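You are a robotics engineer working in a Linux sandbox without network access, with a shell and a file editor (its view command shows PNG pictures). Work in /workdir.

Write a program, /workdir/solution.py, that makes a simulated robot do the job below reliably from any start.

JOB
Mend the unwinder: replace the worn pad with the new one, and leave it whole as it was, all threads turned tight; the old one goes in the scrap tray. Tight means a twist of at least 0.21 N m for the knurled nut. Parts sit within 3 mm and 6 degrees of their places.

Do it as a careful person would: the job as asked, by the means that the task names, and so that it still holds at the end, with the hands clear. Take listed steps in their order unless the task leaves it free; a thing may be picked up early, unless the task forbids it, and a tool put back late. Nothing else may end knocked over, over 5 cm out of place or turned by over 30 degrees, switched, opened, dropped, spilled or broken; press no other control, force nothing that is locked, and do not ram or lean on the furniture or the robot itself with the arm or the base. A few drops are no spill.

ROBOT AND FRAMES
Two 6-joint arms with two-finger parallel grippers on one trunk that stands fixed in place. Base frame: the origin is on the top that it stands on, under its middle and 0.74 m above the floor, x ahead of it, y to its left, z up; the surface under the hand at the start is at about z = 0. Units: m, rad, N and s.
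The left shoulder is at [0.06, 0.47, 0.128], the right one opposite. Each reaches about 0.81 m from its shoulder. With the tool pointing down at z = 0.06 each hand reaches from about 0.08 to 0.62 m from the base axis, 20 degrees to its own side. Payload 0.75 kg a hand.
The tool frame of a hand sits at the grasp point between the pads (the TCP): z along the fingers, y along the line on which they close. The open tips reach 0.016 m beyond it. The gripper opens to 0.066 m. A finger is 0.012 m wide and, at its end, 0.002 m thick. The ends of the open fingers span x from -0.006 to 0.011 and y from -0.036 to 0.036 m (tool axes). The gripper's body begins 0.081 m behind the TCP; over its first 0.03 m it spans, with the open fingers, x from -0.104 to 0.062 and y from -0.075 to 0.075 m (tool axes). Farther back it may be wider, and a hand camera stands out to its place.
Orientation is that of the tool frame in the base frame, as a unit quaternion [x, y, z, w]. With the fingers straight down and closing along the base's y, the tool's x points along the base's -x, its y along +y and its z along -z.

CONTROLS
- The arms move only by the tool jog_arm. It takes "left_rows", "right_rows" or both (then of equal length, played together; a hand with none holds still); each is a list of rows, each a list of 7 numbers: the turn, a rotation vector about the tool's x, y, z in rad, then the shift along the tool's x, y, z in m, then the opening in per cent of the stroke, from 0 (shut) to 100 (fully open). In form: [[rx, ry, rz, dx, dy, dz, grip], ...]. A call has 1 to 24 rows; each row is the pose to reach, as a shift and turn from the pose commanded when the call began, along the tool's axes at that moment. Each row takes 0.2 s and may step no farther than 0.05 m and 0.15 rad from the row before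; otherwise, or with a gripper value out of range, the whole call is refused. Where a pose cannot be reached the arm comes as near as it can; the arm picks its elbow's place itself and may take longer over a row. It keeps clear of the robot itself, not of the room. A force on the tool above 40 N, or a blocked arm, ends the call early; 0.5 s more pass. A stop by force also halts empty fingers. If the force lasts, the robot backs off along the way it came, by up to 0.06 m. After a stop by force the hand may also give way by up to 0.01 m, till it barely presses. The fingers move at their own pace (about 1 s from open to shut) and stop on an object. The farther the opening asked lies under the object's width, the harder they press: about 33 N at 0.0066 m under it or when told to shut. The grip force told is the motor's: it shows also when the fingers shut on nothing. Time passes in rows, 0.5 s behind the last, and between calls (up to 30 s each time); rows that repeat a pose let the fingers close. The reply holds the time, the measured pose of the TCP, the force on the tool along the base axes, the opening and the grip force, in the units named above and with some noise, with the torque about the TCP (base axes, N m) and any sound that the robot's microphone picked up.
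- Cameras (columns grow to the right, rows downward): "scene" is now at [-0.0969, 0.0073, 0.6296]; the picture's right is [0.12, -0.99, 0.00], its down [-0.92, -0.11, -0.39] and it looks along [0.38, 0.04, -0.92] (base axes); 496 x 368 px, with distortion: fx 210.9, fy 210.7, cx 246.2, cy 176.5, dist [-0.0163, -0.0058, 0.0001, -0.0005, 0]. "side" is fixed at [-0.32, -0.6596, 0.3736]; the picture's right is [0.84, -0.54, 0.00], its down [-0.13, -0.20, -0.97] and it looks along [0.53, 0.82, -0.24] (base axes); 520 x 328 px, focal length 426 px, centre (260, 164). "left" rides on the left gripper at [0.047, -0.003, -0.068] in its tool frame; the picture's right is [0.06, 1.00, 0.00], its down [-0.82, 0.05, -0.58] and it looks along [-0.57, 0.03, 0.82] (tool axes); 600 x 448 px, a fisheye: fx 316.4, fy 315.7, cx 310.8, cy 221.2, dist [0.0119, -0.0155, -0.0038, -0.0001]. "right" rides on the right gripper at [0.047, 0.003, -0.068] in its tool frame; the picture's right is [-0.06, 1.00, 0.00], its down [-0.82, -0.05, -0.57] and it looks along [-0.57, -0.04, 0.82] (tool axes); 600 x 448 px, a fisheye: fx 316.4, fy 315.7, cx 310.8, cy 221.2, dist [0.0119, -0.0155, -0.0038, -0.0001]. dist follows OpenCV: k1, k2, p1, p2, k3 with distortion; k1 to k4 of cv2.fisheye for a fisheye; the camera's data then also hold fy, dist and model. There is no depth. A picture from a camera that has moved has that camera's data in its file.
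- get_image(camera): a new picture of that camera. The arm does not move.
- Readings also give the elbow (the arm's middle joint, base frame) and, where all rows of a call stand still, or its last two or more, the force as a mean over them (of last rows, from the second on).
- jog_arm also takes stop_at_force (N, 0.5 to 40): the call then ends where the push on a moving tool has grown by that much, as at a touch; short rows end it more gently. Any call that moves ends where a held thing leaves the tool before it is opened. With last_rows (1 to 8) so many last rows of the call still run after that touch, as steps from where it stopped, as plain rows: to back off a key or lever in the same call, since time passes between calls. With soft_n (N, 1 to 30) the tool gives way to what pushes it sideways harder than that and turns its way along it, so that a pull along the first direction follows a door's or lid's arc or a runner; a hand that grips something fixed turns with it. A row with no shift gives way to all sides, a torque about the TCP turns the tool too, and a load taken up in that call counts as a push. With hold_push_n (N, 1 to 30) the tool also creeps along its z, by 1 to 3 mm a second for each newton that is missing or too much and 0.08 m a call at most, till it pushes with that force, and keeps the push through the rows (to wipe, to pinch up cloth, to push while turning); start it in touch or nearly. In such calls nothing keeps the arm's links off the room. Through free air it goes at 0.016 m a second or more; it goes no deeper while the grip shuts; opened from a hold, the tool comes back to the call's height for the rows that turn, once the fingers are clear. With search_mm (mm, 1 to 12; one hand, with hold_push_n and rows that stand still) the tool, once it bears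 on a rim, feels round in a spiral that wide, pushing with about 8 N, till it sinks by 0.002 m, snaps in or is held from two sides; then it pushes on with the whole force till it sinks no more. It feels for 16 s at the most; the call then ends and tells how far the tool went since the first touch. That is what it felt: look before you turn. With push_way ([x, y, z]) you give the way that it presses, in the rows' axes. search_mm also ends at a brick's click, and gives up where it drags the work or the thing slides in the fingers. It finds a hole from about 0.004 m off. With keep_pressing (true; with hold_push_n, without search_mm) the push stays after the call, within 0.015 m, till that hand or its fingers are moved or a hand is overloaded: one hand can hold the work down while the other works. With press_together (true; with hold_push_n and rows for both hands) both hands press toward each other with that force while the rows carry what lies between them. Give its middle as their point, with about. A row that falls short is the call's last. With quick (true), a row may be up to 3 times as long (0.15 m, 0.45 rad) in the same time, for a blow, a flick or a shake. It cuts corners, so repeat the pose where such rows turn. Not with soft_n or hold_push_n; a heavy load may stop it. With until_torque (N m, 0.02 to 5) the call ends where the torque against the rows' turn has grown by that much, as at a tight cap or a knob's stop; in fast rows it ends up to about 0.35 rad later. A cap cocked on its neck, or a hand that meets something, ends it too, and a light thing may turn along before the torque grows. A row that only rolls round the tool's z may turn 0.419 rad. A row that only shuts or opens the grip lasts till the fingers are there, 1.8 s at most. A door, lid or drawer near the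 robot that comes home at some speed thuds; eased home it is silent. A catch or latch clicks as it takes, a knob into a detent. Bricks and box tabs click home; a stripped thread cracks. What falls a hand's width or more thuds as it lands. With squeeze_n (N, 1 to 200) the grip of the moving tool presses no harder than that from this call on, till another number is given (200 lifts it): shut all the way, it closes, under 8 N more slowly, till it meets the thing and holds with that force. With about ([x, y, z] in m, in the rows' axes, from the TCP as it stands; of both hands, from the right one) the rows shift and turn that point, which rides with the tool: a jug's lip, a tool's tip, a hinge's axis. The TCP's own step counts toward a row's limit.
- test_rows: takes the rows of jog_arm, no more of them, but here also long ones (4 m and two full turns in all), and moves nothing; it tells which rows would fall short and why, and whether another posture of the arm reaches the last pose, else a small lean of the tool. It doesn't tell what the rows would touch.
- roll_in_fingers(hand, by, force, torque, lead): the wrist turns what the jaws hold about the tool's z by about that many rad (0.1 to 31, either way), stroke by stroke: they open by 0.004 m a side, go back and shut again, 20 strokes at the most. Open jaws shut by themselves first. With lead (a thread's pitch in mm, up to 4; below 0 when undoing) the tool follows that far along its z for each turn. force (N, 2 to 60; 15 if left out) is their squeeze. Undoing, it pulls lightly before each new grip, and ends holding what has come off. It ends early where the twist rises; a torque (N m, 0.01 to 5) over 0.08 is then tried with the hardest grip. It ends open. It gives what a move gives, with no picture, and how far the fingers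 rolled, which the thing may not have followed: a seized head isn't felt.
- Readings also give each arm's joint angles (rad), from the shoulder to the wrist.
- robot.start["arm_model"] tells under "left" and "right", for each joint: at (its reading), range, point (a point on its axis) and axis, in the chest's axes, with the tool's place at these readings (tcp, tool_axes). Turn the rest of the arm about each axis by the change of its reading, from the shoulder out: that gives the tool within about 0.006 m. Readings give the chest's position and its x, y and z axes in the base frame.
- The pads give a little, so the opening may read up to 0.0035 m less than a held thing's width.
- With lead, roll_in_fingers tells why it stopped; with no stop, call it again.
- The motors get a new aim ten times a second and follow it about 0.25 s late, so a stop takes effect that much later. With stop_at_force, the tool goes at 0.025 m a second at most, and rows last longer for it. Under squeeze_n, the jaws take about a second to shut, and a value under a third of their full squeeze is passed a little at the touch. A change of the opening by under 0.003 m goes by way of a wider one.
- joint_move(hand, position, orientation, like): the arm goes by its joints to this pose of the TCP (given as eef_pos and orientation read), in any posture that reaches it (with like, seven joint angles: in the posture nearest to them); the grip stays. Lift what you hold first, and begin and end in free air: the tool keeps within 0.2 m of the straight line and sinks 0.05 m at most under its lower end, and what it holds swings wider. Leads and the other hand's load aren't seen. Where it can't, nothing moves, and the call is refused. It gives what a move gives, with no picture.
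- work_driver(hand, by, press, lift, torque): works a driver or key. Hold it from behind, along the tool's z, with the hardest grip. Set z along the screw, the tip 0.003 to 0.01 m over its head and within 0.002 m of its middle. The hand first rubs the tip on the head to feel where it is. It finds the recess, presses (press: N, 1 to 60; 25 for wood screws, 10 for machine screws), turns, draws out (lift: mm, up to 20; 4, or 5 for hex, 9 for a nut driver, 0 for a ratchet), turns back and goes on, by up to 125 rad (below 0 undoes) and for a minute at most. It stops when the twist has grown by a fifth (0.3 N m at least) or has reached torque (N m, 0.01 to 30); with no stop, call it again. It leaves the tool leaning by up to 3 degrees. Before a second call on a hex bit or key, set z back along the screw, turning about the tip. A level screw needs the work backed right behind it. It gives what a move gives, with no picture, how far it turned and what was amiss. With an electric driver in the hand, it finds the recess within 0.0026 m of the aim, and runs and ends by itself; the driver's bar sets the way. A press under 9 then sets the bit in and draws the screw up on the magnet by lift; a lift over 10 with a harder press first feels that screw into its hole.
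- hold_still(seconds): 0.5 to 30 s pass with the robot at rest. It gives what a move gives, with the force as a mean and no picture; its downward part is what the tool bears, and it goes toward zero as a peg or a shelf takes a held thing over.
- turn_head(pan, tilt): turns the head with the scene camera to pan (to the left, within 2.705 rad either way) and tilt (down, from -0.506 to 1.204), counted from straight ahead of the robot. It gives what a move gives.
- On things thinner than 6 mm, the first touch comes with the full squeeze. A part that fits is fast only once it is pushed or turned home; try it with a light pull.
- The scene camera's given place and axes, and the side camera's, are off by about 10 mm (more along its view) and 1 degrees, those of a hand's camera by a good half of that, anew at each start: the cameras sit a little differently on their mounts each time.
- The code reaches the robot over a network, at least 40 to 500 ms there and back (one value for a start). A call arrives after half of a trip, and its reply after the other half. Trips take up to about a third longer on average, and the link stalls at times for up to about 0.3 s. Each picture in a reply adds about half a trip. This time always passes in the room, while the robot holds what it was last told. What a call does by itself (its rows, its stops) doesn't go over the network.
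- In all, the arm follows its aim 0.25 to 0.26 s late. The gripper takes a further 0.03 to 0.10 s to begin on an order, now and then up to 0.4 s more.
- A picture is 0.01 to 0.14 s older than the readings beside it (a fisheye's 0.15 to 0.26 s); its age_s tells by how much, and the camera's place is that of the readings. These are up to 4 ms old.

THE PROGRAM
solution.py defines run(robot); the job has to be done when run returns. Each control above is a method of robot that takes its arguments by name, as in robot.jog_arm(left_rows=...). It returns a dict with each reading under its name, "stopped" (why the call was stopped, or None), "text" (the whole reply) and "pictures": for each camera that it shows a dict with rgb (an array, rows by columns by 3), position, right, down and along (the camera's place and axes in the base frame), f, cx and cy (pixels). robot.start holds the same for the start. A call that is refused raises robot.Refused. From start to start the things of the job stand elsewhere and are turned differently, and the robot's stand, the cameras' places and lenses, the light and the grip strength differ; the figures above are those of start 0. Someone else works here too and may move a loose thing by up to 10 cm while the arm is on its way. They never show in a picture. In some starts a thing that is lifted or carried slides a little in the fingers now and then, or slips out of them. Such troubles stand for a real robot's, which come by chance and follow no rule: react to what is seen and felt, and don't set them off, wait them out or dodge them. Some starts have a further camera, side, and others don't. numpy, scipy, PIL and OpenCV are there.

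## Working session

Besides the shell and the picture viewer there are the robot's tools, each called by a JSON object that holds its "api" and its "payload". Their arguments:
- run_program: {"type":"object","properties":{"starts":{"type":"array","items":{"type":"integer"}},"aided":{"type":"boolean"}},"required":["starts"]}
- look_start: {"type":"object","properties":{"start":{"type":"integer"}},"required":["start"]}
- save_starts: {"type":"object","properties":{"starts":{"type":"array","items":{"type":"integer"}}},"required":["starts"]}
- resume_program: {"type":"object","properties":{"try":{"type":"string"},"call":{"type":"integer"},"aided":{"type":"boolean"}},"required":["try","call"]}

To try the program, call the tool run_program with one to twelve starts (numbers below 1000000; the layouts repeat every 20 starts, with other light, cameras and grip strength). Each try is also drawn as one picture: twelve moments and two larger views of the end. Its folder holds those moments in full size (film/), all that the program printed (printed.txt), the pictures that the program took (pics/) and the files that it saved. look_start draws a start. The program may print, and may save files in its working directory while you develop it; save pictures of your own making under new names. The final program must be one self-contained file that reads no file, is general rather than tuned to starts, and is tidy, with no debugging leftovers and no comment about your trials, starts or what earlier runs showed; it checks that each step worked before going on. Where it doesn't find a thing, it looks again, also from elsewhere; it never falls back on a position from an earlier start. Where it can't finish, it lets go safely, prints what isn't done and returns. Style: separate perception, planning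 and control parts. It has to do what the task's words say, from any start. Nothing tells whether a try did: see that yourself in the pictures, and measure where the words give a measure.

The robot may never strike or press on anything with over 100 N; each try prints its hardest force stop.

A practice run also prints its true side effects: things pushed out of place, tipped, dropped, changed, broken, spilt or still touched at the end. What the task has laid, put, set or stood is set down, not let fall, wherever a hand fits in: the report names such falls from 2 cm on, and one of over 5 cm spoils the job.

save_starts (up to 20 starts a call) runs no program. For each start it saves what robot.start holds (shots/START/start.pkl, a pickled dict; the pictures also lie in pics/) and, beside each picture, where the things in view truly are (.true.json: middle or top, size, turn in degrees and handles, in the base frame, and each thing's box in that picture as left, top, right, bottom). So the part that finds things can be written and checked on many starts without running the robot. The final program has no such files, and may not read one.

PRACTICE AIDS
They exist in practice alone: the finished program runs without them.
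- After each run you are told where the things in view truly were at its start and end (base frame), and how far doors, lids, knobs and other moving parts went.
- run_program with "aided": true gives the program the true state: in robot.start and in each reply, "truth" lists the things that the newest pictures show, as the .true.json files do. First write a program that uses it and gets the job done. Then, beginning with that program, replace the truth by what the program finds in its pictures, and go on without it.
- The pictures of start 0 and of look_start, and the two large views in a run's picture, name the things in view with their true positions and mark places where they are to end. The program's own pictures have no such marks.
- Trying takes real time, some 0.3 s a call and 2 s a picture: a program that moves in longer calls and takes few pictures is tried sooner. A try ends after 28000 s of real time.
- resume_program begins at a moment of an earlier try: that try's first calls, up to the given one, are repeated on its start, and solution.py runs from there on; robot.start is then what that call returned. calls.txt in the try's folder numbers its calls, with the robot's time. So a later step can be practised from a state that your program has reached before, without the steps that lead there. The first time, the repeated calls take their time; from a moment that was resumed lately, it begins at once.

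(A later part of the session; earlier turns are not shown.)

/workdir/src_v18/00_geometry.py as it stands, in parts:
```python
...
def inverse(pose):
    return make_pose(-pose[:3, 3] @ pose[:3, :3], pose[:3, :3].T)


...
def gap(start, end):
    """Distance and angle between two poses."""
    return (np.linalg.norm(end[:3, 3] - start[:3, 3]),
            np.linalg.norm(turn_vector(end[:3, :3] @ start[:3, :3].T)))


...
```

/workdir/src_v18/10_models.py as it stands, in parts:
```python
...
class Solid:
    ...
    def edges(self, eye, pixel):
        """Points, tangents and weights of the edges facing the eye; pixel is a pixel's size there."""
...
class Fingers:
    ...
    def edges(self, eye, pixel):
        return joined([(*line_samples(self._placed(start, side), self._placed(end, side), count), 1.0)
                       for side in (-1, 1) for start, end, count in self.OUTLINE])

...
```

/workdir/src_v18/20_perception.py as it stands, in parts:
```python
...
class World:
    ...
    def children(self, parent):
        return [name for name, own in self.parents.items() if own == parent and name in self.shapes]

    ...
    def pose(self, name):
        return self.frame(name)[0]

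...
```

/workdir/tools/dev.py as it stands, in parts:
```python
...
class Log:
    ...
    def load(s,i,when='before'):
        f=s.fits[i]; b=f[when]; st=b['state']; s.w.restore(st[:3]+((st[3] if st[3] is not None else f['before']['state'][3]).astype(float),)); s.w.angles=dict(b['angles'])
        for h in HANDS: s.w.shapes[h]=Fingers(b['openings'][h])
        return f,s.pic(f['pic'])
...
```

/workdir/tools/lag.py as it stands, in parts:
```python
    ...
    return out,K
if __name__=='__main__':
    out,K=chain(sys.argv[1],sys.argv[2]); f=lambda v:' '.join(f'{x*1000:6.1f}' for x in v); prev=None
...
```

```bash
cd /workdir && cat src/50_job.py
```

```text
# =============================================================== the job

THREAD_PITCH = 0.00125
THREAD_START = 0.124  # height of the nut's underside when it rests on the thread
STROKE = 5.4  # of the wrist, when it turns the nut
TIGHT, AIMED_TWIST = 0.21, 0.35
CLEAR_HEIGHT = SPINDLE_TOP + 0.018  # for fingertips and loads that pass over the spindle


class Job:
    """The steps of the repair; each checks its own result."""

    def __init__(self, robot):
        self.rig = Rig(robot)
        self.world, self.arms = self.rig.world, self.rig.arms
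        self.plan = None

    # ---- looking

    def scene_picture(self, pan=None):
        """Takes a picture with the scene camera, after turning the head if a pan is given."""
        if pan is not None:
            self.rig.call("turn_head", None, pan=pan, tilt=1.15)
        picture = self.rig.picture("scene")
        if pan is not None:
            self.world.put("scene camera", None, picture.told_pose, 0.017, 0.01)
        return picture

    def look(self, hand):
        """Takes a picture with a hand's camera and brings the hand's pose in line with the unwinder."""
        picture = self.rig.picture(hand)
        find_assembly(self.world, picture, hand)
        return picture

    def survey(self):
        """Calibrates the hands' cameras and finds the unwinder, the tray, the new pad and the free table."""
        for hand, arm in self.arms.items():
            arm.move(rest_pose(arm.kinematics))
            for width in (0.02, FULL_OPENING):
                arm.open_to(width)
                self.world.fit(self.rig.picture(hand), hand, [hand])
        for pan in (0.0, 0.15, -0.15, 0.4, -0.4):
            picture = self.scene_picture(pan)
            if find_unwinder(self.world, picture, "scene"):
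                break
        else:
            raise Mishap("the unwinder was not found")
        find_tray(self.world, picture, "scene")
        find_loose(self.world, picture, "scene", NEW_PAD)
        self.plan = Planner(self.world, Table(self.world, picture))
        for hand in HANDS:
            for height in (0.06, 0.1, 0.03):
                self.travel(hand, raised(self.plan.watch_pose(hand), height))
                if find_unwinder(self.world, self.rig.picture(hand), hand):
                    break
            else:
                raise Mishap(f"the {hand} hand's camera does not find the unwinder")
            self.watch(hand)
            self.look(hand)
        self.plan.table = Table(self.world, picture)
        self.plan.table.update(self.scene_picture())
        for name in ("tray", NEW_PAD.name):
            if name not in self.world.locals:
                self.search(name, self.world.position("unwinder"))

    def search(self, name, near):
        """Finds the tray or a loose part, looking from more and more sides."""
        def found(camera, within):
            picture = self.rig.picture(camera)
            if name == "tray":
                return find_tray(self.world, picture, camera)
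            return find_loose(self.world, picture, camera, PARTS[name], near, within)

        self.world.forget(name)
        idle = [hand for hand in self.plan.hands_by_reach(near) if not self.world.children(hand)]
        for hands, within in ((idle[:1], 0.16), (idle, 0.7)):
            for hand in hands:
                for pose in self.plan.overlook_poses(hand, near)[:3]:
                    self.make_way(hand, near)
                    self.travel(hand, pose)
                    if found(hand, within):
                        return
            self.withdraw(idle)
            if found("scene", within):
                return
        raise Failure(f"the {name} was not found")

    def follow(self, part):
        """Checks that the part is still held and finds it anew, at the spindle with both hands' cameras."""
        hand = self.holder(part)
        if not self.arms[hand].holds(part):
            raise Mishap(f"the {part.name} has left the fingers")
        at_spindle = self.off_axis(part) < 0.03
        found = find_held(self.world, self.look(hand) if at_spindle else self.rig.picture(hand), part)
        if at_spindle:
            found |= self.world.fit(self.look(other(hand)), other(hand), [part.name], 0.5) >= 0.5
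        if not found:
            raise Mishap(f"the {part.name} is not seen in the fingers")

    def holder(self, part):
        """The hand that has the part, "unwinder", None if it lies loose, or "lost"."""
        return self.world.parents.get(part.name, "lost")

    def height_of(self, part):
        return self.world.position(part.name)[2]

    def off_axis(self, part):
        return np.linalg.norm((self.world.position(part.name) - self.world.position("unwinder"))[:2])

    def is_seated(self, part, camera):
        found = find_on_spindle(self.world, self.look(camera), camera, part, [part.seat])
        return found and abs(self.height_of(part) - part.seat) < 0.002 and lean(self.world.pose(part.name)) < 0.07

    def is_parked(self, part):
        return self.height_of(part) < 0.002 and lean(self.world.pose(part.name)) < 0.12

    def is_in_tray(self, part):
        local = transform(inverse(self.world.pose("tray")), self.world.position(part.name))
        return np.all(np.abs(local[:2]) < np.array(TRAY.slab[1:4:2]) - part.solid.radius + 0.004)

    # ---- moving

    def travel(self, hand, goal):
        route = self.plan.route(hand, goal)
        if route is None:
            raise Mishap(f"the {hand} hand has no clear way to {np.round(goal[:3, 3], 3)}")
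        self.arms[hand].move(*route)

    def watch(self, hand):
        pose = self.plan.watch_pose(hand)
        if gap(self.arms[hand].pose, pose)[0] > 0.02:
            if self.arms[hand].opening < 0.06:
                self.arms[hand].open_to(FULL_OPENING)
            self.travel(hand, pose)

    def make_way(self, hand, position):
        """Takes the other hand away from a place where this one is to work."""
        if np.linalg.norm((self.arms[other(hand)].pose[:3, 3] - position)[:2]) < 0.22:
            self.withdraw([other(hand)])

    def withdraw(self, hands=HANDS):
        for hand in hands:
            rest = rest_pose(self.arms[hand].kinematics)
            if gap(self.arms[hand].pose, rest)[0] > 0.03:
                self.travel(hand, rest)

    def rise(self, hand, height):
        """Lifts the fingertips straight up to a height, and unwinds the wrist."""
        arm = self.arms[hand]
        if arm.pose[2, 3] - Fingers.REACH < height - 0.004:
            arm.move(at_height(arm.pose, height + Fingers.REACH), speed=0.06)
        if abs(arm.twist) > 1.8 and lean(arm.pose) > 3.0:
            arm.roll(-arm.twist)

    def on_axis(self, part, height, yaw):
        return carrying_pose(self.world, part, self.world.position("unwinder") + height * UP, yaw)

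    # ---- gripping

    def reach_round(self, hand, part, axes, find):
        """Brings the open fingers down round a part from just above it; find looks for it anew."""
        def grip():
            return grip_pose(part, self.world.pose(part.name), axes)

        arm = self.arms[hand]
        top = self.height_of(part) + part.solid.depth(np.pi - lean(self.world.pose(part.name)))
        above = top + 0.008 - transform(grip(), part.fingertip)[2]
        arm.move(raised(grip(), above + 0.006), speed=0.07)
        find()
        arm.settle(raised(grip(), above), part.fingertip, 0.0012, 0.003, tries=3)
        arm.move(raised(grip(), 0.002), speed=0.03)
        find()
        arm.settle(grip(), part.fingertip, 0.001)

    def close_on(self, hand, part):
        arm = self.arms[hand]
        arm.open_to(part.width - 0.010)  # far enough for the full squeeze
        if not -0.0045 < arm.opening - part.width < 0.0015:
            raise Mishap(f"the fingers did not close on the {part.name}")

    def attach(self, hand, part):
        """From here on the part is taken to move with the hand, midway between the fingers."""
        local = inverse(self.world.pose(hand)) @ self.world.pose(part.name)
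        local[1, 3] = 0
        self.world.put(part.name, hand, local, [0.02, 0.02, 0], 0.0012)

    def approach(self, part, target):
        """Brings an open hand over a loose part, following it if it has moved; gives the hand and its axes."""
        for looks in range(5):
            hand, axes = self.plan.choose_grip(part, target)
            believed = self.world.pose(part.name)
            hover = hover_pose(grip_pose(part, believed, axes))
            if looks and np.less(gap(self.arms[hand].pose, hover), [0.03, 0.35]).all():
                return hand, axes
            self.make_way(hand, believed[:3, 3])
            self.arms[hand].open_to(open_width(part))
            self.travel(hand, hover)
            if not find_loose(self.world, self.rig.picture(hand), hand, part, believed[:3, 3], 0.12):
                break
        raise Mishap(f"the {part.name} is not where it was")

    def pick_up(self, part, target):
        """Lifts a loose part with a hand that can take it to the target."""
        def find():
            if not find_again(self.world, self.rig.picture(hand), hand, part.name):
                raise Mishap(f"the {part.name} is no longer under the hand")

        hand, axes = self.approach(part, target)
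        self.reach_round(hand, part, axes, find)
        self.close_on(hand, part)
        self.attach(hand, part)
        self.arms[hand].move(raised(self.arms[hand].pose, 0.025), speed=0.04)
        self.follow(part)

    def reach_for_top(self, part, target):
        """Puts the hand that is nearer to the target round the topmost part on the spindle, and gives that hand."""
        hand = self.plan.hands_by_reach(self.world.position(target))[0]
        yaw = self.plan.spindle_yaw(hand, part)
        if yaw is None:
            raise Failure(f"the {hand} hand cannot reach the spindle")
        self.watch(other(hand))
        self.arms[hand].open_to(open_width(part))
        grip = spindle_grip(part, self.world.position(part.name), yaw)
        clear = max(CLEAR_HEIGHT, self.height_of(part) + part.solid.height)
        self.travel(hand, at_height(grip, clear + 0.01 + Fingers.REACH))
        self.look(hand)
        self.reach_round(hand, part, grip[:3, :3], partial(self.look, hand))
        return hand

    def draw_off(self, part, target):
        """Takes the topmost part off the spindle."""
        hand = self.reach_for_top(part, target)
        if part is NUT:
            self.unscrew(hand)
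        else:
            self.close_on(hand, part)
            self.attach(hand, part)
        self.lift_clear(part)

    def lift_clear(self, part):
        arm = self.arms[self.holder(part)]
        for _ in range(3):
            arm.move(self.on_axis(part, CLEAR_HEIGHT, tool_yaw(arm.pose)), speed=0.03, touching=True)
            self.follow(part)
            if self.height_of(part) > SPINDLE_TOP + 0.009:
                return
        raise Mishap(f"the {part.name} does not come clear of the spindle")

    # ---- setting down

    def lower_onto(self, part, position, yaw):
        """Lowers the held part until it bears on what is at the position."""
        arm, goal = self.arms[self.holder(part)], carrying_pose(self.world, part, position, yaw)
        for depth in (0.001, 0.003, 0.005):
            arm.move(raised(goal, -depth), speed=0.02, touching=True)
            if arm.pose[2, 3] < goal[2, 3] + 0.0006 or arm.bears:
                break
        if arm.pose[2, 3] > goal[2, 3] + 0.009:
            raise Mishap(f"the {part.name} cannot be lowered all the way")

    def set_down(self, part, position, yaw):
        """Stands the held part at a position just under it, and lets go."""
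        hand = self.holder(part)
        self.arms[hand].move(carrying_pose(self.world, part, position + 0.012 * UP, yaw), speed=0.05)
        self.lower_onto(part, position, yaw)
        place = transform(self.world.pose(part.name), part.solid.height / 2 * UP) * [1, 1, 0] + position[2] * UP
        self.arms[hand].open_to(release_width(part))
        lay(self.world, part, place)
        self.rise(hand, 0.06)
        if not find_loose(self.world, self.rig.picture(hand), hand, part, place, 0.05):
            raise Mishap(f"the {part.name} is not where it was set down")

    def park(self, part):
        hand = self.holder(part)
        self.plan.table.update(self.scene_picture())
        place, yaw = self.plan.parking_place(hand, part)
        self.travel(hand, carrying_pose(self.world, part, place + 0.04 * UP, yaw))
        self.follow(part)
        self.set_down(part, place, yaw)

    def scrap(self, part):
        def is_over_tray(height, least, leeway):
            place, yaw = self.plan.tray_place(hand, part)
            self.travel(hand, carrying_pose(self.world, part, place + height * UP, yaw))
            return find_again(self.world, self.rig.picture(hand), hand, "tray", least, leeway)

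        hand = self.holder(part)
        find_tray(self.world, self.scene_picture(), "scene")
        if not (is_over_tray(0.1, 0.7, 0.006) and is_over_tray(0.045, 0.6, 0.002)):
            self.withdraw([hand])
            self.search("tray", self.world.position("tray"))
            raise Mishap("the tray is not where it was")
        self.follow(part)
        self.set_down(part, *self.plan.tray_place(hand, part))

    # ---- putting on the spindle

    def pass_ledge(self, part, ledge, yaw):
        """Lowers the held part over a ledge of the spindle, feeling for the way where it catches."""
        def is_past():
            self.follow(part)
            return self.height_of(part) < ledge - 0.0022 and self.off_axis(part) < 0.003

        arm, bore = self.arms[self.holder(part)], self.world.locals[part.name][:3, 3]
        for attempt in range(4):
            if attempt or ledge == part.ledges[0]:
                arm.settle(self.on_axis(part, ledge + 0.005, yaw), bore, 0.0015, 0.002, tries=3)
                self.follow(part)
                arm.settle(self.on_axis(part, ledge + 0.004, yaw), bore, 0.0007, 0.002)
            arm.move(self.on_axis(part, ledge - 0.006, yaw), speed=0.02, touching=True)
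            if is_past():
                return
            if self.off_axis(part) < 0.004:
                arm.feel_down()
                if is_past():
                    return
            arm.move(self.on_axis(part, ledge + 0.006, yaw), speed=0.03, touching=True)
        raise Mishap(f"the {part.name} does not go on the spindle")

    def start_on_spindle(self, part):
        """Brings the held part over the spindle and down past its ledges."""
        hand = self.holder(part)
        arm, yaw = self.arms[hand], self.plan.spindle_yaw(hand, part)
        self.watch(other(hand))
        self.travel(hand, self.on_axis(part, CLEAR_HEIGHT + 0.005, yaw))
        self.follow(part)
        arm.move(self.on_axis(part, SPINDLE_TOP + 0.01, yaw), speed=0.04)
        if part.ledges[0] < SPINDLE_TOP:
            arm.settle(self.on_axis(part, SPINDLE_TOP + 0.008, yaw), part.fingertip, 0.003, 0.004)
            arm.move(self.on_axis(part, part.ledges[0] + 0.01, yaw), speed=0.04)
        for ledge in part.ledges:
            if self.height_of(part) > ledge - 0.004:
                self.pass_ledge(part, ledge, yaw)

    def slide_home(self, part):
        """Carries a part down the spindle to its seat and lets go."""
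        hand = self.holder(part)
        arm, yaw = self.arms[hand], self.plan.spindle_yaw(hand, part)
        while self.height_of(part) > part.seat + 0.011:
            start = self.height_of(part)
            height = max(start - 0.033, part.seat + 0.006)
            arm.move(self.on_axis(part, height, yaw), speed=0.03, touching=True)
            self.follow(part)
            if self.height_of(part) > min(height + 0.012, start - 0.001):
                raise Mishap(f"the {part.name} sticks on the spindle")
        self.lower_onto(part, self.world.position("unwinder") + part.seat * UP, yaw)
        arm.open_to(release_width(part))
        seat(self.world, part)
        self.rise(hand, CLEAR_HEIGHT + 0.005)
        if not self.is_seated(part, other(hand)):
            raise Mishap(f"the {part.name} does not sit in its place")

    # ---- the nut

    def wind_to(self, hand, twist):
        """Turns the open hand round the nut to a twist of its wrist."""
        def centre(within):
            grip = spindle_grip(NUT, self.world.position(NUT.name), tool_yaw(arm.pose))
            arm.settle(grip, NUT.fingertip, within, 0.002, tries=4)

        arm = self.arms[hand]
        centre(0.0025)
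        arm.roll(twist - arm.twist)
        centre(0.001)

    def release_nut(self, hand, turned):
        """Lets go of the nut and measures its height on the thread."""
        expected = self.height_of(NUT) + THREAD_PITCH * turned / (2 * np.pi)
        self.arms[hand].open_to(release_width(NUT))
        self.world.put(NUT.name, "unwinder", make_pose(max(expected, NUT.seat) * UP), 0.003, [0.0003, 0.0003, 0.001])
        self.world.fit(self.look(other(hand)), other(hand), [NUT.name])

    def comes_along(self, hand):
        """Pulls lightly at what the hand grips, and tells whether it follows."""
        arm = self.arms[hand]
        start = arm.pose
        arm.move(raised(start, 0.008), speed=0.02, touching=True)
        if arm.pose[2, 3] > start[2, 3] + 0.003:
            return True
        arm.move(raised(arm.pose, -0.001), speed=0.02, touching=True)
        return False

    def lift_nut(self, hand):
        """Lifts the loose nut off the spindle and unwinds the wrist."""
        arm = self.arms[hand]
        arm.move(self.on_axis(NUT, SPINDLE_TOP + 0.008, tool_yaw(arm.pose)), speed=0.03, touching=True)
        arm.roll(-arm.twist)

    def unscrew(self, hand):
        """Turns the nut off its thread, and ends holding it."""
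        arm = self.arms[hand]
        for _ in range(16):
            self.wind_to(hand, -STROKE / 2)
            self.close_on(hand, NUT)
            local = inverse(arm.pose) @ self.world.pose(NUT.name)
            arm.roll(STROKE)
            if self.height_of(NUT) > THREAD_START - 2 * THREAD_PITCH and self.comes_along(hand):
                self.world.put(NUT.name, hand, local, [0.02, 0.02, 0], 0.0012)
                self.lift_nut(hand)
                return
            self.release_nut(hand, STROKE)
        raise Failure("the nut does not come off")

    def start_thread(self, hand):
        """Turns the held nut so that its thread takes, and lets go."""
        arm = self.arms[hand]
        self.lower_onto(NUT, self.world.position("unwinder") + THREAD_START * UP, tool_yaw(arm.pose))
        arm.roll(-STROKE / 2 - arm.twist, step=0.2, until_torque=0.2)
        if self.comes_along(hand):
            self.lift_nut(hand)
            raise Mishap("the nut does not take the thread")
        self.follow(NUT)
        self.release_nut(hand, 0)

    def run_down(self, hand):
        """Turns the nut down until it meets its seat, slowly over the last turns."""
        arm, stalls = self.arms[hand], 0
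        for _ in range(18):
            height = self.height_of(NUT)
            self.wind_to(hand, STROKE / 2)
            self.close_on(hand, NUT)
            resisted = arm.roll(-STROKE, step=0.12 if height < NUT.seat + 2 * THREAD_PITCH else 0.3, until_torque=0.1)
            self.release_nut(hand, arm.twist - STROKE / 2)
            stalls = stalls + 1 if self.height_of(NUT) > height - 0.0004 else 0
            if (resisted or stalls) and self.height_of(NUT) < NUT.seat + 0.001:
                return
            if stalls == 3:
                break
        raise Mishap("the nut binds above its seat")

    def tighten(self, hand):
        """Turns the nut on in small steps, reading the twist beyond the wrist's own friction."""
        def step(angle):
            arm.roll(-angle)
            return arm.torque

        arm = self.arms[hand]
        self.wind_to(hand, STROKE / 2)
        friction = max(np.mean([step(0.03) for _ in range(4)][1:]), 0.05)
        self.close_on(hand, NUT)
        twists, best = [0.1, 0.1], 0.0
        while best < AIMED_TWIST and arm.twist > -STROKE / 2 and np.sum(np.greater(twists, 0.15)) < 20:
            twists.append(step(0.03 if max(twists[-2:]) > 0.06 else 0.12) - friction)
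            best = max(best, np.mean(twists[-3:]))
        self.release_nut(hand, 0)
        self.rise(hand, CLEAR_HEIGHT + 0.005)
        if best < 1.2 * TIGHT or not self.is_seated(NUT, other(hand)):
            raise Mishap("the nut is not tight on its seat")
        print(f"The nut is tight, at about {best:.2f} N m.")

    # ---- the steps, from wherever their part now is

    def take_off(self, part):
        if self.holder(part) == "unwinder":
            self.draw_off(part, "unwinder")
        elif self.holder(part) is None and not self.is_parked(part):
            self.pick_up(part, "table")
        if self.holder(part) in HANDS:
            self.park(part)
        if not self.is_parked(part):
            raise Mishap(f"the {part.name} does not stand upright on the table")

    def throw_out(self, part):
        if self.holder(part) == "unwinder":
            self.draw_off(part, "tray")
        elif self.holder(part) is None and not self.is_in_tray(part):
            self.pick_up(part, "tray")
        if self.holder(part) in HANDS:
            self.scrap(part)
        if not self.is_in_tray(part):
            raise Mishap(f"the {part.name} is not in the tray")

    def put_on(self, part):
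        if self.holder(part) == "unwinder" and self.height_of(part) > part.seat + 0.002:
            self.draw_off(part, "unwinder")
        elif self.holder(part) is None:
            self.pick_up(part, "unwinder")
        hand = self.holder(part)
        if hand in HANDS and not is_well_held(self.world, part):
            self.park(part)
            raise Mishap(f"the {part.name} lay askew in the fingers")
        if hand in HANDS:
            self.start_on_spindle(part)
            self.start_thread(hand) if part is NUT else self.slide_home(part)
        if part is NUT:
            hand = hand if hand in HANDS else self.reach_for_top(part, "unwinder")
            self.run_down(hand)
            self.tighten(hand)

    def inspect_tray(self, part):
        """Sees that the scrapped part still lies in the tray."""
        if self.holder(part) is None:
            self.withdraw()
            picture, place = self.scene_picture(), self.world.position(part.name)
            if not (find_tray(self.world, picture, "scene") and find_loose(self.world, picture, "scene", part, place, 0.05)):
                self.search("tray", place)
                self.search(part.name, place)
        self.throw_out(part)
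        self.withdraw()

    def recover(self, part, regrip):
        """Frees the hands after a mishap and finds out where the part is."""
        world, holder = self.world, self.holder(part)
        if holder in HANDS and self.arms[holder].holds(part):
            on_spindle = self.off_axis(part) < 0.01 and self.height_of(part) < SPINDLE_TOP + 0.009
            if not (part is NUT and on_spindle and self.height_of(part) < SPINDLE_TOP - 0.002):  # its thread may hold it
                if on_spindle:
                    self.lift_clear(part)
                if regrip:
                    self.park(part)
                return
        world.forget(part.name)
        near, spindle = world.last_seen[part.name], world.position("unwinder")
        for hand, arm in self.arms.items():
            if arm.opening < min(part.width + 0.008, 0.06):
                arm.open_to(open_width(part))
            self.rise(hand, CLEAR_HEIGHT + 0.005 if np.linalg.norm((arm.pose[:3, 3] - spindle)[:2]) < 0.06 else 0.07)
        if holder is not None and np.linalg.norm((near - spindle)[:2]) < 0.03:
            for hand in HANDS:
                self.watch(hand)
                if find_on_spindle(world, self.look(hand), hand, part, [part.seat, *part.ledges, near[2]]):
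                    return
        self.search(part.name, near)

    def carry_out(self, step, part=None):
        """Does a step, and tries it again after a mishap."""
        for attempt in range(10 if part else 3):
            try:
                if attempt and part:
                    self.recover(part, regrip=attempt % 2 == 0)
                return step(part) if part else step()
            except Mishap as mishap:
                print(f"Trying again: {mishap}.")
        raise Failure("no try at it worked")

    def let_go(self):
        """Leaves the hands empty and clear, as far as that can be done."""
        for hand, arm in self.arms.items():
            with suppress(Exception):
                for part in (PARTS[name] for name in self.world.children(hand)):
                    self.recover(part, regrip=True)
            with suppress(Exception):
                arm.open_to(FULL_OPENING)
                self.rise(hand, CLEAR_HEIGHT + 0.02)
                self.withdraw([hand])


def run(robot):
    job = Job(robot)
    steps = [("find the things", job.survey),
             *((f"take off the {part.name}", job.take_off, part) for part in reversed(STACK)),
             ("put the worn pad in the scrap tray", job.throw_out, WORN_PAD),
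             *((f"put on the {part.name}", job.put_on, part) for part in (NEW_PAD, *STACK)),
             ("check the scrap tray and take the hands away", job.inspect_tray, WORN_PAD)]
    try:
        while steps:
            job.carry_out(*steps[0][1:])
            steps.pop(0)
        print("The unwinder is mended, and the worn pad is in the scrap tray.")
    except Exception as failure:  # whatever it was, the hands must let go safely
        job.let_go()
        print(f"Stopped: {failure}. Not done: {'; '.join(step[0] for step in steps)}.")
```

```bash
cd /workdir && cat tools/ed.py tools/shim.py tools/ctx.py && ls runs/ runs/025* | head -60 && cat exp/sab.py
```

```text
def sub(f,a,b,n=1):
    f='/workdir/'+f; s=open(f).read(); assert s.count(a)==n,(f,a,s.count(a)); open(f,'w').write(s.replace(a,b))
def span(f,a,b,new):
    f='/workdir/'+f; s=open(f).read(); assert s.count(a)==1,(a,s.count(a)); i=s.index(a); j=s.index(b,i+1) if b else len(s); open(f,'w').write(s[:i]+new+s[j:])
g,m,e,f,p,c,j=['src/'+n+'.py' for n in ('00_geometry','10_models','20_perception','25_finding','30_planning','40_control','50_job')]


# ------------------------------------------------------------ development shim
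import pickle as _pickle, copy as _copy, time as _time
_LOG = {'fits': [], 'pics': [], 'calls': []}
_out = open('trace.txt', 'w', buffering=1)
def trace(*a): print(*a, file=_out)
def mm(v): return np.round(np.asarray(v) * 1000, 1).tolist()
def deg(v): return np.round(np.degrees(v), 1).tolist()
_TRUTH = {}
_TN = {'nut': 'knurled nut', 'sleeve': 'spacer sleeve', 'flange': 'top flange', 'roll': 'sticker roll', 'platter': 'spool platter', 'worn pad': 'worn pad', 'new pad': 'new pad', 'tray': 'scrap tray'}
def _truth(rep):
    _TRUTH.clear()
    for t in rep.get('truth', []): _TRUTH[t['name']] = t
def truth(n):
    t = _TRUTH.get(_TN.get(n, n)); return None if t is None else (mm(t['centre']), t['tilt']) + ((t['yaw'],) if n == 'nut' else ())
_call0 = Rig.call
def _call(self, control, moving, **a):
    rep = _call0(self, control, moving, **a); _truth(rep)
    _LOG['calls'].append((control, moving, a, {k: v for k, v in rep.items() if k not in ('pictures',)}))
    s = f"#{len(_LOG['calls']) + len(_LOG['pics'])} t={rep['t']} {control.replace('jog_arm', '')} {moving} " + ' '.join(str(len(v)) if k.endswith('rows') else f'{k}={v}' for k, v in a.items())
    if moving:
        P = self.world.pose(moving); s += f" at {mm(P[:3,3])} yaw {deg(tool_yaw(P))} lean {deg(np.pi - lean(P))} open {mm(self.opening(moving))} F {rep[moving + '_wrist_force']} Mz {rep[moving + '_moment'][2]}"
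    if rep['stopped']: s += ' STOPPED ' + rep['stopped']
    known = ('left_', 'right_', 'chest', 'head', 't:', 'right joints', 'left joints', 'stopped', 'stops so far')
    extra = [l for l in rep['text'].split('\n') if not l.startswith(known)]
    trace(s, *extra); return rep
Rig.call = _call
def _picture(self, camera):
    if camera in HANDS: self.world.new_picture(camera)
    rep = self.robot.get_image(camera=camera); _truth(rep); shot = rep['pictures'][camera]
    p = Picture(shot); p.index = len(_LOG['pics']); _LOG['pics'].append({**shot, 'rgb': cv2.imencode('.png', shot['rgb'])[1], 'camera': camera, 'truth': rep.get('truth')})
    trace(f"#{len(_LOG['calls']) + len(_LOG['pics'])} picture p{p.index} {camera}"); return p
Rig.picture = _picture
_fit0 = World.fit
def _snapshot(w):
    s = w.state(); return dict(state=s[:3] + (s[3].astype(np.float32),), angles=dict(w.angles), openings={h: w.shapes[h].opening for h in HANDS})
def _fit(self, picture, camera, names, *a, **k):
    before = _snapshot(self); cam = self.CAMERAS[camera]; rel0 = inverse(self.pose(cam)) @ self.pose(names[-1]); p0 = self.pose(names[-1])
    share = _fit0(self, picture, camera, names, *a, **k)
    rel1 = inverse(self.pose(cam)) @ self.pose(names[-1]); after = _snapshot(self); after['state'] = after['state'][:3] + (None,)
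    _LOG['fits'].append(dict(pic=getattr(picture, 'index', None), camera=camera, names=list(names), before=before, after=after, share=share, a=a, k=k))
    d, r = gap(rel0, rel1); n = names[-1]; P = self.pose(n)
    s = f"    f{len(_LOG['fits']) - 1} p{getattr(picture, 'index', None)} {camera} {names[0]}{'+' * (len(names) - 1)} share {share:.2f} moved {mm(d)} {deg(r)}"
    if len(names) == 1 and n in _TN: s += f" mid {mm(transform(P, [0, 0, 0.0125 if n == 'tray' else self.shapes[n].height / 2]))} tilt {deg(P[:2, 2])} true {truth(n)}"
    trace(s); return share
World.fit = _fit
def _wrap(name):
    f = getattr(Job, name)
    def g(self, *a, **k):
        trace('==', name, *[getattr(x, 'name', x if isinstance(x, str) else '') for x in a]); return f(self, *a, **k)
    setattr(Job, name, g)
if 'Job' in globals():
    for _n in ('survey', 'search', 'pick_up', 'draw_off', 'unscrew', 'park', 'scrap', 'start_on_spindle', 'slide_home', 'start_thread', 'run_down', 'recover', 'tighten', 'inspect_tray', 'pass_ledge'):
        if hasattr(Job, _n): _wrap(_n)
if 'Job' in globals():
    _let0 = Job.let_go
    def _let(self):
        import traceback; trace(traceback.format_exc()); print(traceback.format_exc()[-600:]); _let0(self)
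    Job.let_go = _let
_init0 = Failure.__init__
def _finit(self, *a): trace('!!', type(self).__name__, *a); _init0(self, *a)
Failure.__init__ = _finit
_run0 = run
def run(robot):
    _LOG['start'] = {k: v for k, v in robot.start.items() if k != 'pictures'}; _truth(robot.start)
    try: _run0(robot)
    finally:
        _pickle.dump(_LOG, open('log.pkl', 'wb')); _out.flush()
# ctx.py run pattern before after : compact trace round each match (only accepted/last fit of a picture shown)
import sys,re
run,pat,b,a=sys.argv[1],sys.argv[2],int(sys.argv[3]),int(sys.argv[4]); only=int(sys.argv[5]) if len(sys.argv)>5 else None
L=[]; best={}
for l in open(f'/workdir/runs/{run}/trace.txt'):
    l=l.rstrip()
    if ' picture p' in l: continue
    m=re.match(r'\s+f\d+ (p\d+) (\w+) (.*?) share ([\d.]+)',l)
    if m:
        key=(m.group(1),m.group(3)); sh=float(m.group(4))
        if 'unwinder' in m.group(3) and sh>0.7: continue
        if key in best:
            i,s,n=best[key]; 
            if sh>s: L[i]=l+f' (of {n+1})'; best[key]=(i,sh,n+1)
            else: best[key]=(i,s,n+1)
            continue
        best[key]=(len(L),sh,1)
    L.append(l)
k=0
for i,l in enumerate(L):
    if re.search(pat,l):
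        k+=1
        if only and k!=only: continue
        print('-----',run); print('\n'.join(re.sub(r'STOPPED.*?: ','STOP ',x).replace(', ',',')[:165] for x in L[max(0,i-b):i+a+1]))
runs/:
002_start9
003_start9
004_start0
004_start3
004_start4
005_start15
005_start4
006_start4
007_start4
008_start4
008_start9
009_start29
009_start4
010_start2
010_start3
010_start9
011_start0
011_start2
011_start3
011_start9
012_start14
012_start18
012_start21
012_start26
012_start3
012_start4
013_start10
013_start11
013_start12
013_start13
013_start16
013_start17
013_start19
013_start20
013_start35
013_start5
013_start7
013_start8
014_start8
015_start11
015_start16
015_start20
015_start3
015_start5
015_start8
016_start5
017_start16
018_start11
018_start16
018_start4
018_start5
019_start16
020_start16
021_start0
021_start12
021_start2
021_start3
021_start6
021_start9


# ---- practice only: drop parts on the way
_travel = Job.travel
_dropped = set()
def _sab_travel(self, hand, goal):
    held = self.world.children(hand)
    rng = np.random.default_rng(int(abs(self.rig.robot.start['left_eef_pos'][0]) * 1e4) + 7 * len(_dropped))
    if held:
        part = PARTS[held[0]]; leaving = self.off_axis(part) < 0.02; key = (part.name, leaving)
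        route = self.plan.route(hand, goal)
        if key not in _dropped and route and SAB(part, leaving):
            _dropped.add(key)
            poses = along([self.arms[hand].pose, *route], 0.005); S = self.world.position('unwinder')
            off = np.array([np.linalg.norm((p[:3, 3] - S)[:2]) for p in poses]); want = rng.uniform(*RANGE)
            k = int(np.argmin(np.abs(off - want))); arm = self.arms[hand]
            arm.move(*poses[:k:8][1:], poses[k]); w = arm.width
            arm.open_to(min(part.width + 0.012, 0.066)); arm.open_to(w)
            print('DROP', part.name, leaving, round(off[k], 3), round(poses[k][2, 3], 3))
            raise Mishap('dropped on purpose')
    _travel(self, hand, goal)
Job.travel = _sab_travel
RANGE = (0.02, 0.14)
def SAB(part, leaving): return leaving
```

```bash
cd /workdir && ls runs | tail -30 | tr '\n' ' '; cat runs/025_start216/printed.txt; python3 tools/ctx.py 025_start216 '== start_on_spindle platter' 0 75 1
```

```text
022_start105 022_start106 022_start107 022_start108 022_start109 023_start107 024_start107 024_start200 024_start201 024_start202 024_start203 024_start204 024_start205 024_start206 024_start207 024_start208 024_start209 024_start210 025_start107 025_start211 025_start212 025_start213 025_start214 025_start215 025_start216 025_start217 025_start218 025_start219 025_start220 025_start221 Trying again: the platter is not seen in the fingers.
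Trying again: the platter lay askew in the fingers.
Trying again: the roll is no longer under the hand.
The nut is tight, at about 0.37 N m.
The unwinder is mended, and the worn pad is in the scrap tray.
----- 025_start216
== start_on_spindle platter
#293 t=487.6  left 20 at [341.6,38.0,183.3] yaw -56.9 lean 0.8 open 22.6 F [7.7,-11.1,2.9] Mz -0.1
    f257 p92 left unwinder+ share 0.00 moved 0.0 0.0
    f262 p92 left platter share 0.77 moved 7.0 0.1 mid [339.9,41.2,163.1] tilt [-0.3,-1.4] true ([335.0,48.0,161.0],2) (of 3)
    f272 p93 right platter share 0.66 moved 2.4 0.5 mid [339.9,42.6,161.3] tilt [0.2,-1.7] true ([335.0,48.0,161.0],2)
#296 t=492.8  left 5 at [350.7,43.7,175.5] yaw -55.9 lean 0.3 open 22.6 F [9.4,-13.3,2.0] Mz 0.0
== pass_ledge platter
#297 t=494.2  left 4 at [347.1,44.1,172.9] yaw -56.1 lean 0.9 open 22.6 F [-3.1,5.0,-6.0] Mz 0.11
#298 t=495.6  left 4 at [346.4,41.9,172.9] yaw -56.3 lean 1.3 open 22.6 F [5.5,-8.5,-0.5] Mz -0.01
    f273 p94 left unwinder+ share 0.63 moved 0.3 0.0
    f276 p94 left platter share 0.76 moved 0.1 0.2 mid [344.0,44.6,152.9] tilt [1.0,0.2] true ([341.0,51.0,154.0],1)
    f288 p95 right platter share 0.70 moved 1.5 0.1 mid [344.8,44.6,154.0] tilt [1.1,0.3] true ([341.0,51.0,154.0],1)
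#301 t=500.4  left 4 at [347.3,41.5,172.7] yaw -56.2 lean 0.4 open 22.6 F [8.9,-13.4,2.7] Mz -0.04
#302 t=501.8  left 4 at [345.0,41.6,173.0] yaw -56.4 lean 0.8 open 22.6 F [-0.4,2.6,-4.3] Mz -0.05
#303 t=503.2  left 4 at [346.0,41.2,173.0] yaw -56.3 lean 0.6 open 22.6 F [5.4,-9.0,1.0] Mz -0.02
#304 t=505.0  left 6 at [345.5,42.2,164.6] yaw -56.3 lean 0.7 open 22.6 F [3.4,-6.5,-0.8] Mz 0.01
    f291 p96 left unwinder+ share 0.58 moved 0.0 0.0 (of 3)
    f292 p96 left platter share 0.76 moved 0.0 0.0 mid [343.7,44.9,144.4] tilt [-0.3,0.2] true ([339.0,50.0,144.0],0)
    f306 p97 right platter share 0.63 moved 1.2 0.2 mid [343.8,44.0,143.8] tilt [-0.2,0.4] true ([339.0,50.0,144.0],0)
== pass_ledge platter
#307 t=511.1  left 8 at [345.8,41.4,147.6] yaw -56.3 lean 0.7 open 22.6 F [-1.4,3.3,-5.1] Mz -0.08
    f307 p98 left unwinder+ share 0.63 moved 4.8 0.8
    f310 p98 left platter share 0.81 moved 0.0 0.1 mid [344.9,52.6,123.5] tilt [0.5,-1.6] true ([339.0,50.0,128.0],0)
    f314 p99 right platter share 0.41 moved 0.0 0.0 mid [344.9,52.6,123.5] tilt [0.5,-1.6] true ([339.0,50.0,128.0],0)
#310 t=513.8  left 6 at [347.9,47.7,156.3] yaw -55.9 lean 0.7 open 22.6 F [-4.0,8.0,-6.4] Mz -0.04
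#311 t=515.2  left 4 at [348.5,47.4,156.3] yaw -55.9 lean 0.8 open 22.6 F [1.2,1.2,-1.5] Mz 0.08
#312 t=516.6  left 4 at [349.3,47.4,156.9] yaw -56.1 lean 1.1 open 22.6 F [-9.2,18.3,-8.3] Mz 0.0
#313 t=518.0  left 4 at [348.7,46.0,156.9] yaw -56.0 lean 0.5 open 22.6 F [1.5,-0.3,1.0] Mz 0.03
    f317 p100 left unwinder+ share 0.62 moved 4.0 0.4 (of 3)
    f322 p100 left platter share 0.72 moved 6.9 6.3 mid [346.1,49.9,136.7] tilt [3.0,-5.0] true ([341.0,48.0,141.0],4) (of 5)
    f330 p101 right platter share 0.53 moved 5.9 1.3 mid [350.1,50.4,141.0] tilt [3.2,-3.8] true ([341.0,48.0,141.0],4)
#316 t=523.2  left 7 at [351.9,49.4,160.1] yaw -55.2 lean 5.5 open 22.6 F [0.5,5.0,-0.2] Mz -0.04
#317 t=524.6  left 4 at [352.7,47.8,159.4] yaw -55.5 lean 6.1 open 22.6 F [2.7,2.3,4.3] Mz -0.01
#318 t=526.0  left 4 at [353.3,47.1,158.3] yaw -55.3 lean 6.4 open 22.6 F [-0.5,9.1,-0.3] Mz -0.02
#319 t=527.4  left 4 at [353.2,47.1,158.4] yaw -55.5 lean 6.5 open 22.6 F [7.0,-2.6,5.1] Mz 0.0
#320 t=528.9  left 4 at [353.2,47.1,158.4] yaw -55.2 lean 6.5 open 22.5 F [-0.7,8.1,0.0] Mz 0.02
#321 t=530.3  left 4 at [353.2,47.2,157.2] yaw -55.3 lean 6.5 open 22.5 F [-0.5,8.4,-0.4] Mz -0.05
#322 t=531.7  left 4 at [353.2,47.2,157.2] yaw -55.2 lean 6.5 open 22.5 F [-2.3,9.4,0.4] Mz 0.01
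#323 t=533.7  left 7 at [353.7,46.5,156.4] yaw -55.4 lean 6.7 open 22.5 F [-5.0,15.1,4.7] Mz 0.03
    f333 p102 left unwinder+ share 0.40 moved 0.0 0.0 (of 3)
    f338 p102 left platter share 0.66 moved 8.2 0.6 mid [350.8,50.6,136.5] tilt [6.0,-9.1] true ([341.0,48.0,137.0],11) (of 5)
    f348 p103 right platter share 0.53 moved 2.0 0.4 mid [350.4,49.0,135.6] tilt [6.1,-8.8] true ([341.0,48.0,136.0],11)
#326 t=540.5  left 14 at [350.3,49.4,155.2] yaw -55.7 lean 16.8 open 22.6 F [3.6,2.1,2.4] Mz 0.04
#327 t=541.9  left 4 at [351.2,48.2,154.5] yaw -55.5 lean 17.3 open 22.5 F [2.5,0.7,2.7] Mz -0.02
#328 t=543.3  left 4 at [351.2,48.2,154.5] yaw -55.5 lean 17.3 open 22.5 F [-0.9,8.3,-3.2] Mz 0.06
#329 t=544.7  left 4 at [351.3,48.0,155.7] yaw -55.5 lean 17.3 open 22.5 F [-3.7,12.3,-4.6] Mz 0.07
    f351 p104 left unwinder+ share 0.62 moved 1.9 0.5 (of 3)
    f354 p104 left platter share 0.66 moved 8.5 6.4 mid [349.9,49.7,135.2] tilt [4.3,-5.1] true ([341.0,48.0,137.0],7) (of 3)
    f366 p105 right platter share 0.55 moved 2.1 0.4 mid [349.7,49.2,137.2] tilt [4.2,-4.8] true ([341.0,48.0,138.0],7)
#332 t=550.5  left 8 at [350.0,49.3,156.9] yaw -55.3 lean 23.8 open 22.5 F [0.5,5.4,2.7] Mz 0.05
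#333 t=551.9  left 4 at [351.0,49.0,157.0] yaw -57.0 lean 24.1 open 22.5 F [-2.0,14.2,-0.4] Mz -0.09
#334 t=553.3  left 4 at [350.4,48.3,157.1] yaw -55.4 lean 24.1 open 22.5 F [-2.4,10.1,1.7] Mz 0.06
#335 t=554.7  left 4 at [351.0,48.6,157.2] yaw -56.9 lean 24.2 open 22.5 F [1.5,4.6,3.0] Mz 0.09
#336 t=556.1  left 4 at [351.4,48.4,156.8] yaw -55.3 lean 24.3 open 22.5 F [3.0,4.8,3.6] Mz 0.05
#337 t=557.5  left 4 at [351.4,48.5,156.8] yaw -55.4 lean 24.3 open 22.5 F [-1.3,12.6,-1.1] Mz -0.04
#338 t=559.0  left 4 at [351.0,48.2,156.8] yaw -56.7 lean 24.3 open 22.5 F [0.0,14.5,-1.2] Mz 0.06
#339 t=561.0  left 7 at [351.6,47.1,155.5] yaw -55.3 lean 24.8 open 22.5 F [2.4,11.2,8.7] Mz -0.09
    f369 p106 left unwinder+ share 0.48 moved 0.0 0.0
    f373 p106 left platter share 0.71 moved 3.3 2.8 mid [348.8,51.3,133.4] tilt [7.6,-11.6] true ([341.0,47.0,137.0],12) (of 4)
    f382 p107 right platter share 0.34 moved 0.0 0.0 mid [348.8,51.3,133.4] tilt [7.6,-11.6] true ([341.0,47.0,137.0],12)
#342 t=568.8  left 17 at [350.4,52.3,153.3] yaw -55.4 lean 37.5 open 22.5 F [4.1,7.5,1.4] Mz 0.05
#343 t=570.2  left 4 at [350.6,52.4,153.3] yaw -55.1 lean 37.5 open 22.5 F [3.4,8.5,-1.2] Mz -0.04
#344 t=571.6  left 4 at [350.7,52.6,153.2] yaw -55.0 lean 37.5 open 22.5 F [2.5,10.5,-4.4] Mz -0.03
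#345 t=573.0  left 4 at [350.4,52.5,154.6] yaw -55.5 lean 37.2 open 22.5 F [3.9,8.0,0.4] Mz 0.07
    f383 p108 left unwinder+ share 0.58 moved 0.0 0.0
    f389 p108 left platter share 0.72 moved 1.8 0.5 mid [350.5,52.5,135.0] tilt [6.4,-10.0] true ([341.0,47.0,139.0],10) (of 4)
    f400 p109 right platter share 0.63 moved 4.3 1.1 mid [351.4,50.3,138.6] tilt [5.9,-9.2] true ([341.0,47.0,140.0],11)
#348 t=580.0  left 11 at [352.3,53.3,157.3] yaw -54.7 lean 50.0 open 22.5 F [4.6,10.8,1.4] Mz -0.03
#349 t=581.4  left 4 at [352.1,53.1,156.3] yaw -55.2 lean 49.9 open 22.5 F [4.4,9.9,0.3] Mz 0.06
#350 t=582.8  left 4 at [352.5,52.9,157.2] yaw -54.8 lean 49.8 open 22.5 F [4.1,9.1,-1.2] Mz 0.02
#351 t=584.2  left 4 at [352.5,53.6,156.7] yaw -54.9 lean 49.4 open 22.5 F [5.8,6.5,0.0] Mz 0.05
#352 t=585.6  left 4 at [351.6,53.2,156.6] yaw -54.9 lean 49.3 open 22.5 F [6.4,7.6,1.5] Mz 0.07
#353 t=587.0  left 4 at [351.5,53.1,156.6] yaw -55.2 lean 49.3 open 22.5 F [7.0,10.9,2.4] Mz 0.0
#354 t=588.4  left 4 at [352.2,53.3,157.1] yaw -54.8 lean 49.3 open 22.5 F [7.1,10.3,0.2] Mz -0.02
#355 t=590.6  left 8 at [354.0,51.8,157.1] yaw -55.2 lean 50.7 open 22.5 F [2.5,16.3,8.3] Mz 0.01
    f401 p110 left unwinder+ share 0.00 moved 0.0 0.0
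```

```bash
cd /workdir && cat tools/show.py | head -40; python3 tools/show.py 025_start216 1 600 448 2 b307 f307 b291 b314
```

```text
# show.py run zoom w h cols f12 f13 p4 ...
import sys; sys.path.insert(0,'/workdir/tools')
from dev import *
L=Log(sys.argv[1]); z=float(sys.argv[2]); box=(int(sys.argv[3]),int(sys.argv[4])); ims=[]
for a in sys.argv[6:]:
    i=int(a[1:])
    if a[0]=='p':
        im=L.pic(i).rgb; k=min(box[0]/im.shape[1],box[1]/im.shape[0]); r=cv2.resize(im,None,fx=k,fy=k,interpolation=cv2.INTER_AREA if k<1 else cv2.INTER_CUBIC); im=np.zeros((box[1],box[0],3),np.uint8); im[:r.shape[0],:r.shape[1]]=r[:box[1],:box[0]]
        cv2.putText(im,a,(4,14),0,0.5,(255,255,0),1); ims.append(im); continue
    f,pic=L.load(i,'before' if a[0] in'br' else 'after'); sh=f['share']
    if a[0]=='r': sh=L.w.fit(pic,f['camera'],f['names'],0.01)
    ims.append(overlay(L.w,pic,f['camera'],f['names'],z,box,f"{a} {f['camera']} {f['names'][-1]} {sh:.2f}",dots=a[0]!='c'))
sheet(ims,int(sys.argv[5]))
```

View /workdir/view/a.png

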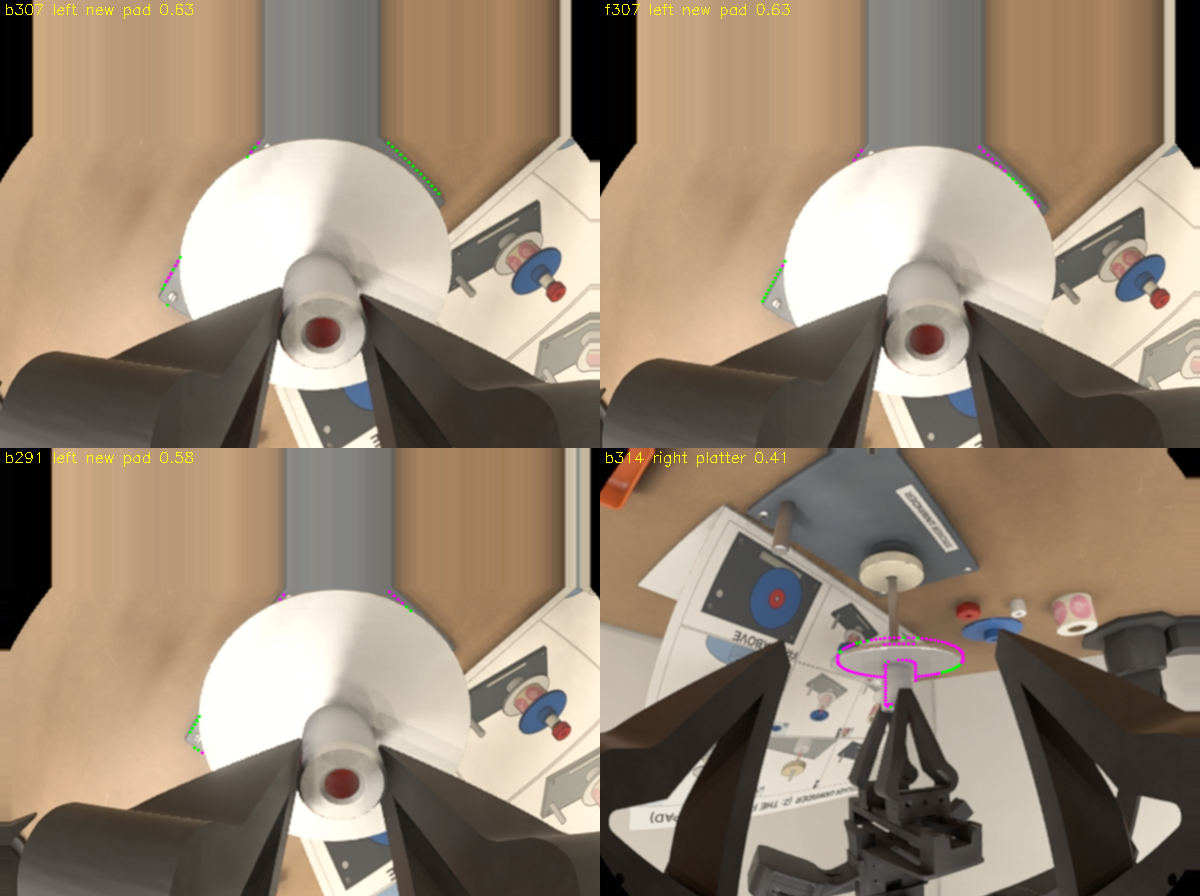

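```bash
cd /workdir && cat tools/dev.py | head -40; cat > tools/few.py <<'E'
import sys,glob,os; sys.path.insert(0,'/workdir/tools')
from dev import *
from multiprocessing import Pool
def one(run):
    L=Log(run); out=[]; seen=set()
    for i,f in enumerate(L.log['fits']):
        if f['names'][0]!='unwinder' or f['camera']=='scene' or f['pic'] in seen: continue
        seen.add(f['pic'])
        f,pic=L.load(i,'before'); w=L.w; cam=f['camera']
        e=w.edges(pic,cam,f['names']); n=0 if e is None else len(e.points)
        held=w.children(cam); a=inverse(w.pose('unwinder'))@w.pose(cam)
        L.load(i,'after'); b=inverse(L.w.pose('unwinder'))@L.w.pose(cam)
        out.append((run,i,cam,held[0] if held else '-',n,f['share'],gap(a,b)[0]*1e3))
    return out
if __name__=='__main__':
    runs=[os.path.basename(r) for r in sorted(glob.glob('/workdir/runs/025_*'))]
    R=sum(Pool(6).map(one,runs),[])
    import pickle; pickle.dump(R,open('/tmp/few.pkl','wb'))
    for h in sorted({r[3] for r in R}):
        for lo,hi in ((0,1),(1,30),(30,50),(50,70),(70,100),(100,150),(150,9999)):
            s=[r for r in R if r[3]==h and lo<=r[4]<hi]
            if s: print(h,lo,hi,len(s),'share',np.round(np.percentile([r[5] for r in s],[5,50]),2),'moved',np.round(np.percentile([r[6] for r in s],[50,90,100]),1))
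E
nproc; timeout 550 python3 tools/few.py
```

```text
import sys,glob,pickle,types,numpy as np,cv2
np.set_printoptions(suppress=True,linewidth=200)
M=types.ModuleType('sol'); sys.modules['sol']=M
exec(compile(''.join(open(f).read() for f in sorted(glob.glob('/workdir/src/*.py'))),'sol','exec'),M.__dict__)
globals().update({k:v for k,v in M.__dict__.items() if not k.startswith('__')})
def mm(v): return np.round(np.asarray(v)*1000,1).tolist()
def deg(v): return np.round(np.degrees(v),1).tolist()
class Log:
    def __init__(s,run):
        s.L=pickle.load(open(f'/workdir/runs/{run}/log.pkl','rb')); s.fits=s.L['fits']
        s.rig=Rig(types.SimpleNamespace(start=s.L['start'])); s.w=s.rig.world
    def pic(s,i):
        p=s.L['pics'][i]; return Picture({**p,'rgb':cv2.imdecode(p['rgb'],1)})
    def load(s,i,when='before'):
        f=s.fits[i]; b=f[when]; st=b['state']; s.w.restore(st[:3]+((st[3] if st[3] is not None else f['before']['state'][3]).astype(float),)); s.w.angles=dict(b['angles'])
        for h in HANDS: s.w.shapes[h]=Fingers(b['openings'][h])
        return f,s.pic(f['pic'])
def overlay(w,pic,camera,names,z=2,box=None,label='',gamma=0.8,dots=True):
    im=cv2.resize((255*(pic.rgb/255)**gamma).astype(np.uint8),None,fx=z,fy=z,interpolation=cv2.INTER_CUBIC); e=w.edges(pic,camera,names); c=np.array([300,200])
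    if e is not None:
        off,con=pic.nearest_edges(e.pixels,e.normals,1.0); c=(e.pixels.min(0)+e.pixels.max(0))/2
        for u,ok in zip(e.pixels,(abs(off)<1)&(con>3)):
            if dots: cv2.circle(im,(int(((u[0]+.5)*z-.5)*16),int(((u[1]+.5)*z-.5)*16)),16,(0,255,0) if ok else (255,0,255),-1,cv2.LINE_AA,4)
    if box: im=cv2.getRectSubPix(im,box,(float(int(c[0]*z)),float(int(c[1]*z))))
    cv2.putText(im,label,(4,14),0,0.5,(255,255,0),1); return im
def sheet(ims,cols,f='/workdir/view/a.png'):
    ims=list(ims)
    while len(ims)%cols: ims.append(np.zeros_like(ims[0]))
    cv2.imwrite(f,np.vstack([np.hstack(ims[i:i+cols]) for i in range(0,len(ims),cols)])[...,::-1])
2multiprocessing.pool.RemoteTraceback: 
"""
Traceback (most recent call last):
  File "/workdir/tools/few.py", line 6, in one
    for i,f in enumerate(L.log['fits']):
                         ^^^^^
AttributeError: 'Log' object has no attribute 'log'
"""

The above exception was the direct cause of the following exception:

Traceback (most recent call last):
  File "/workdir/tools/few.py", line 17, in <module>
    R=sum(Pool(6).map(one,runs),[])
          ~~~~~~~~~~~^^^^^^^^^^
AttributeError: 'Log' object has no attribute 'log'
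```

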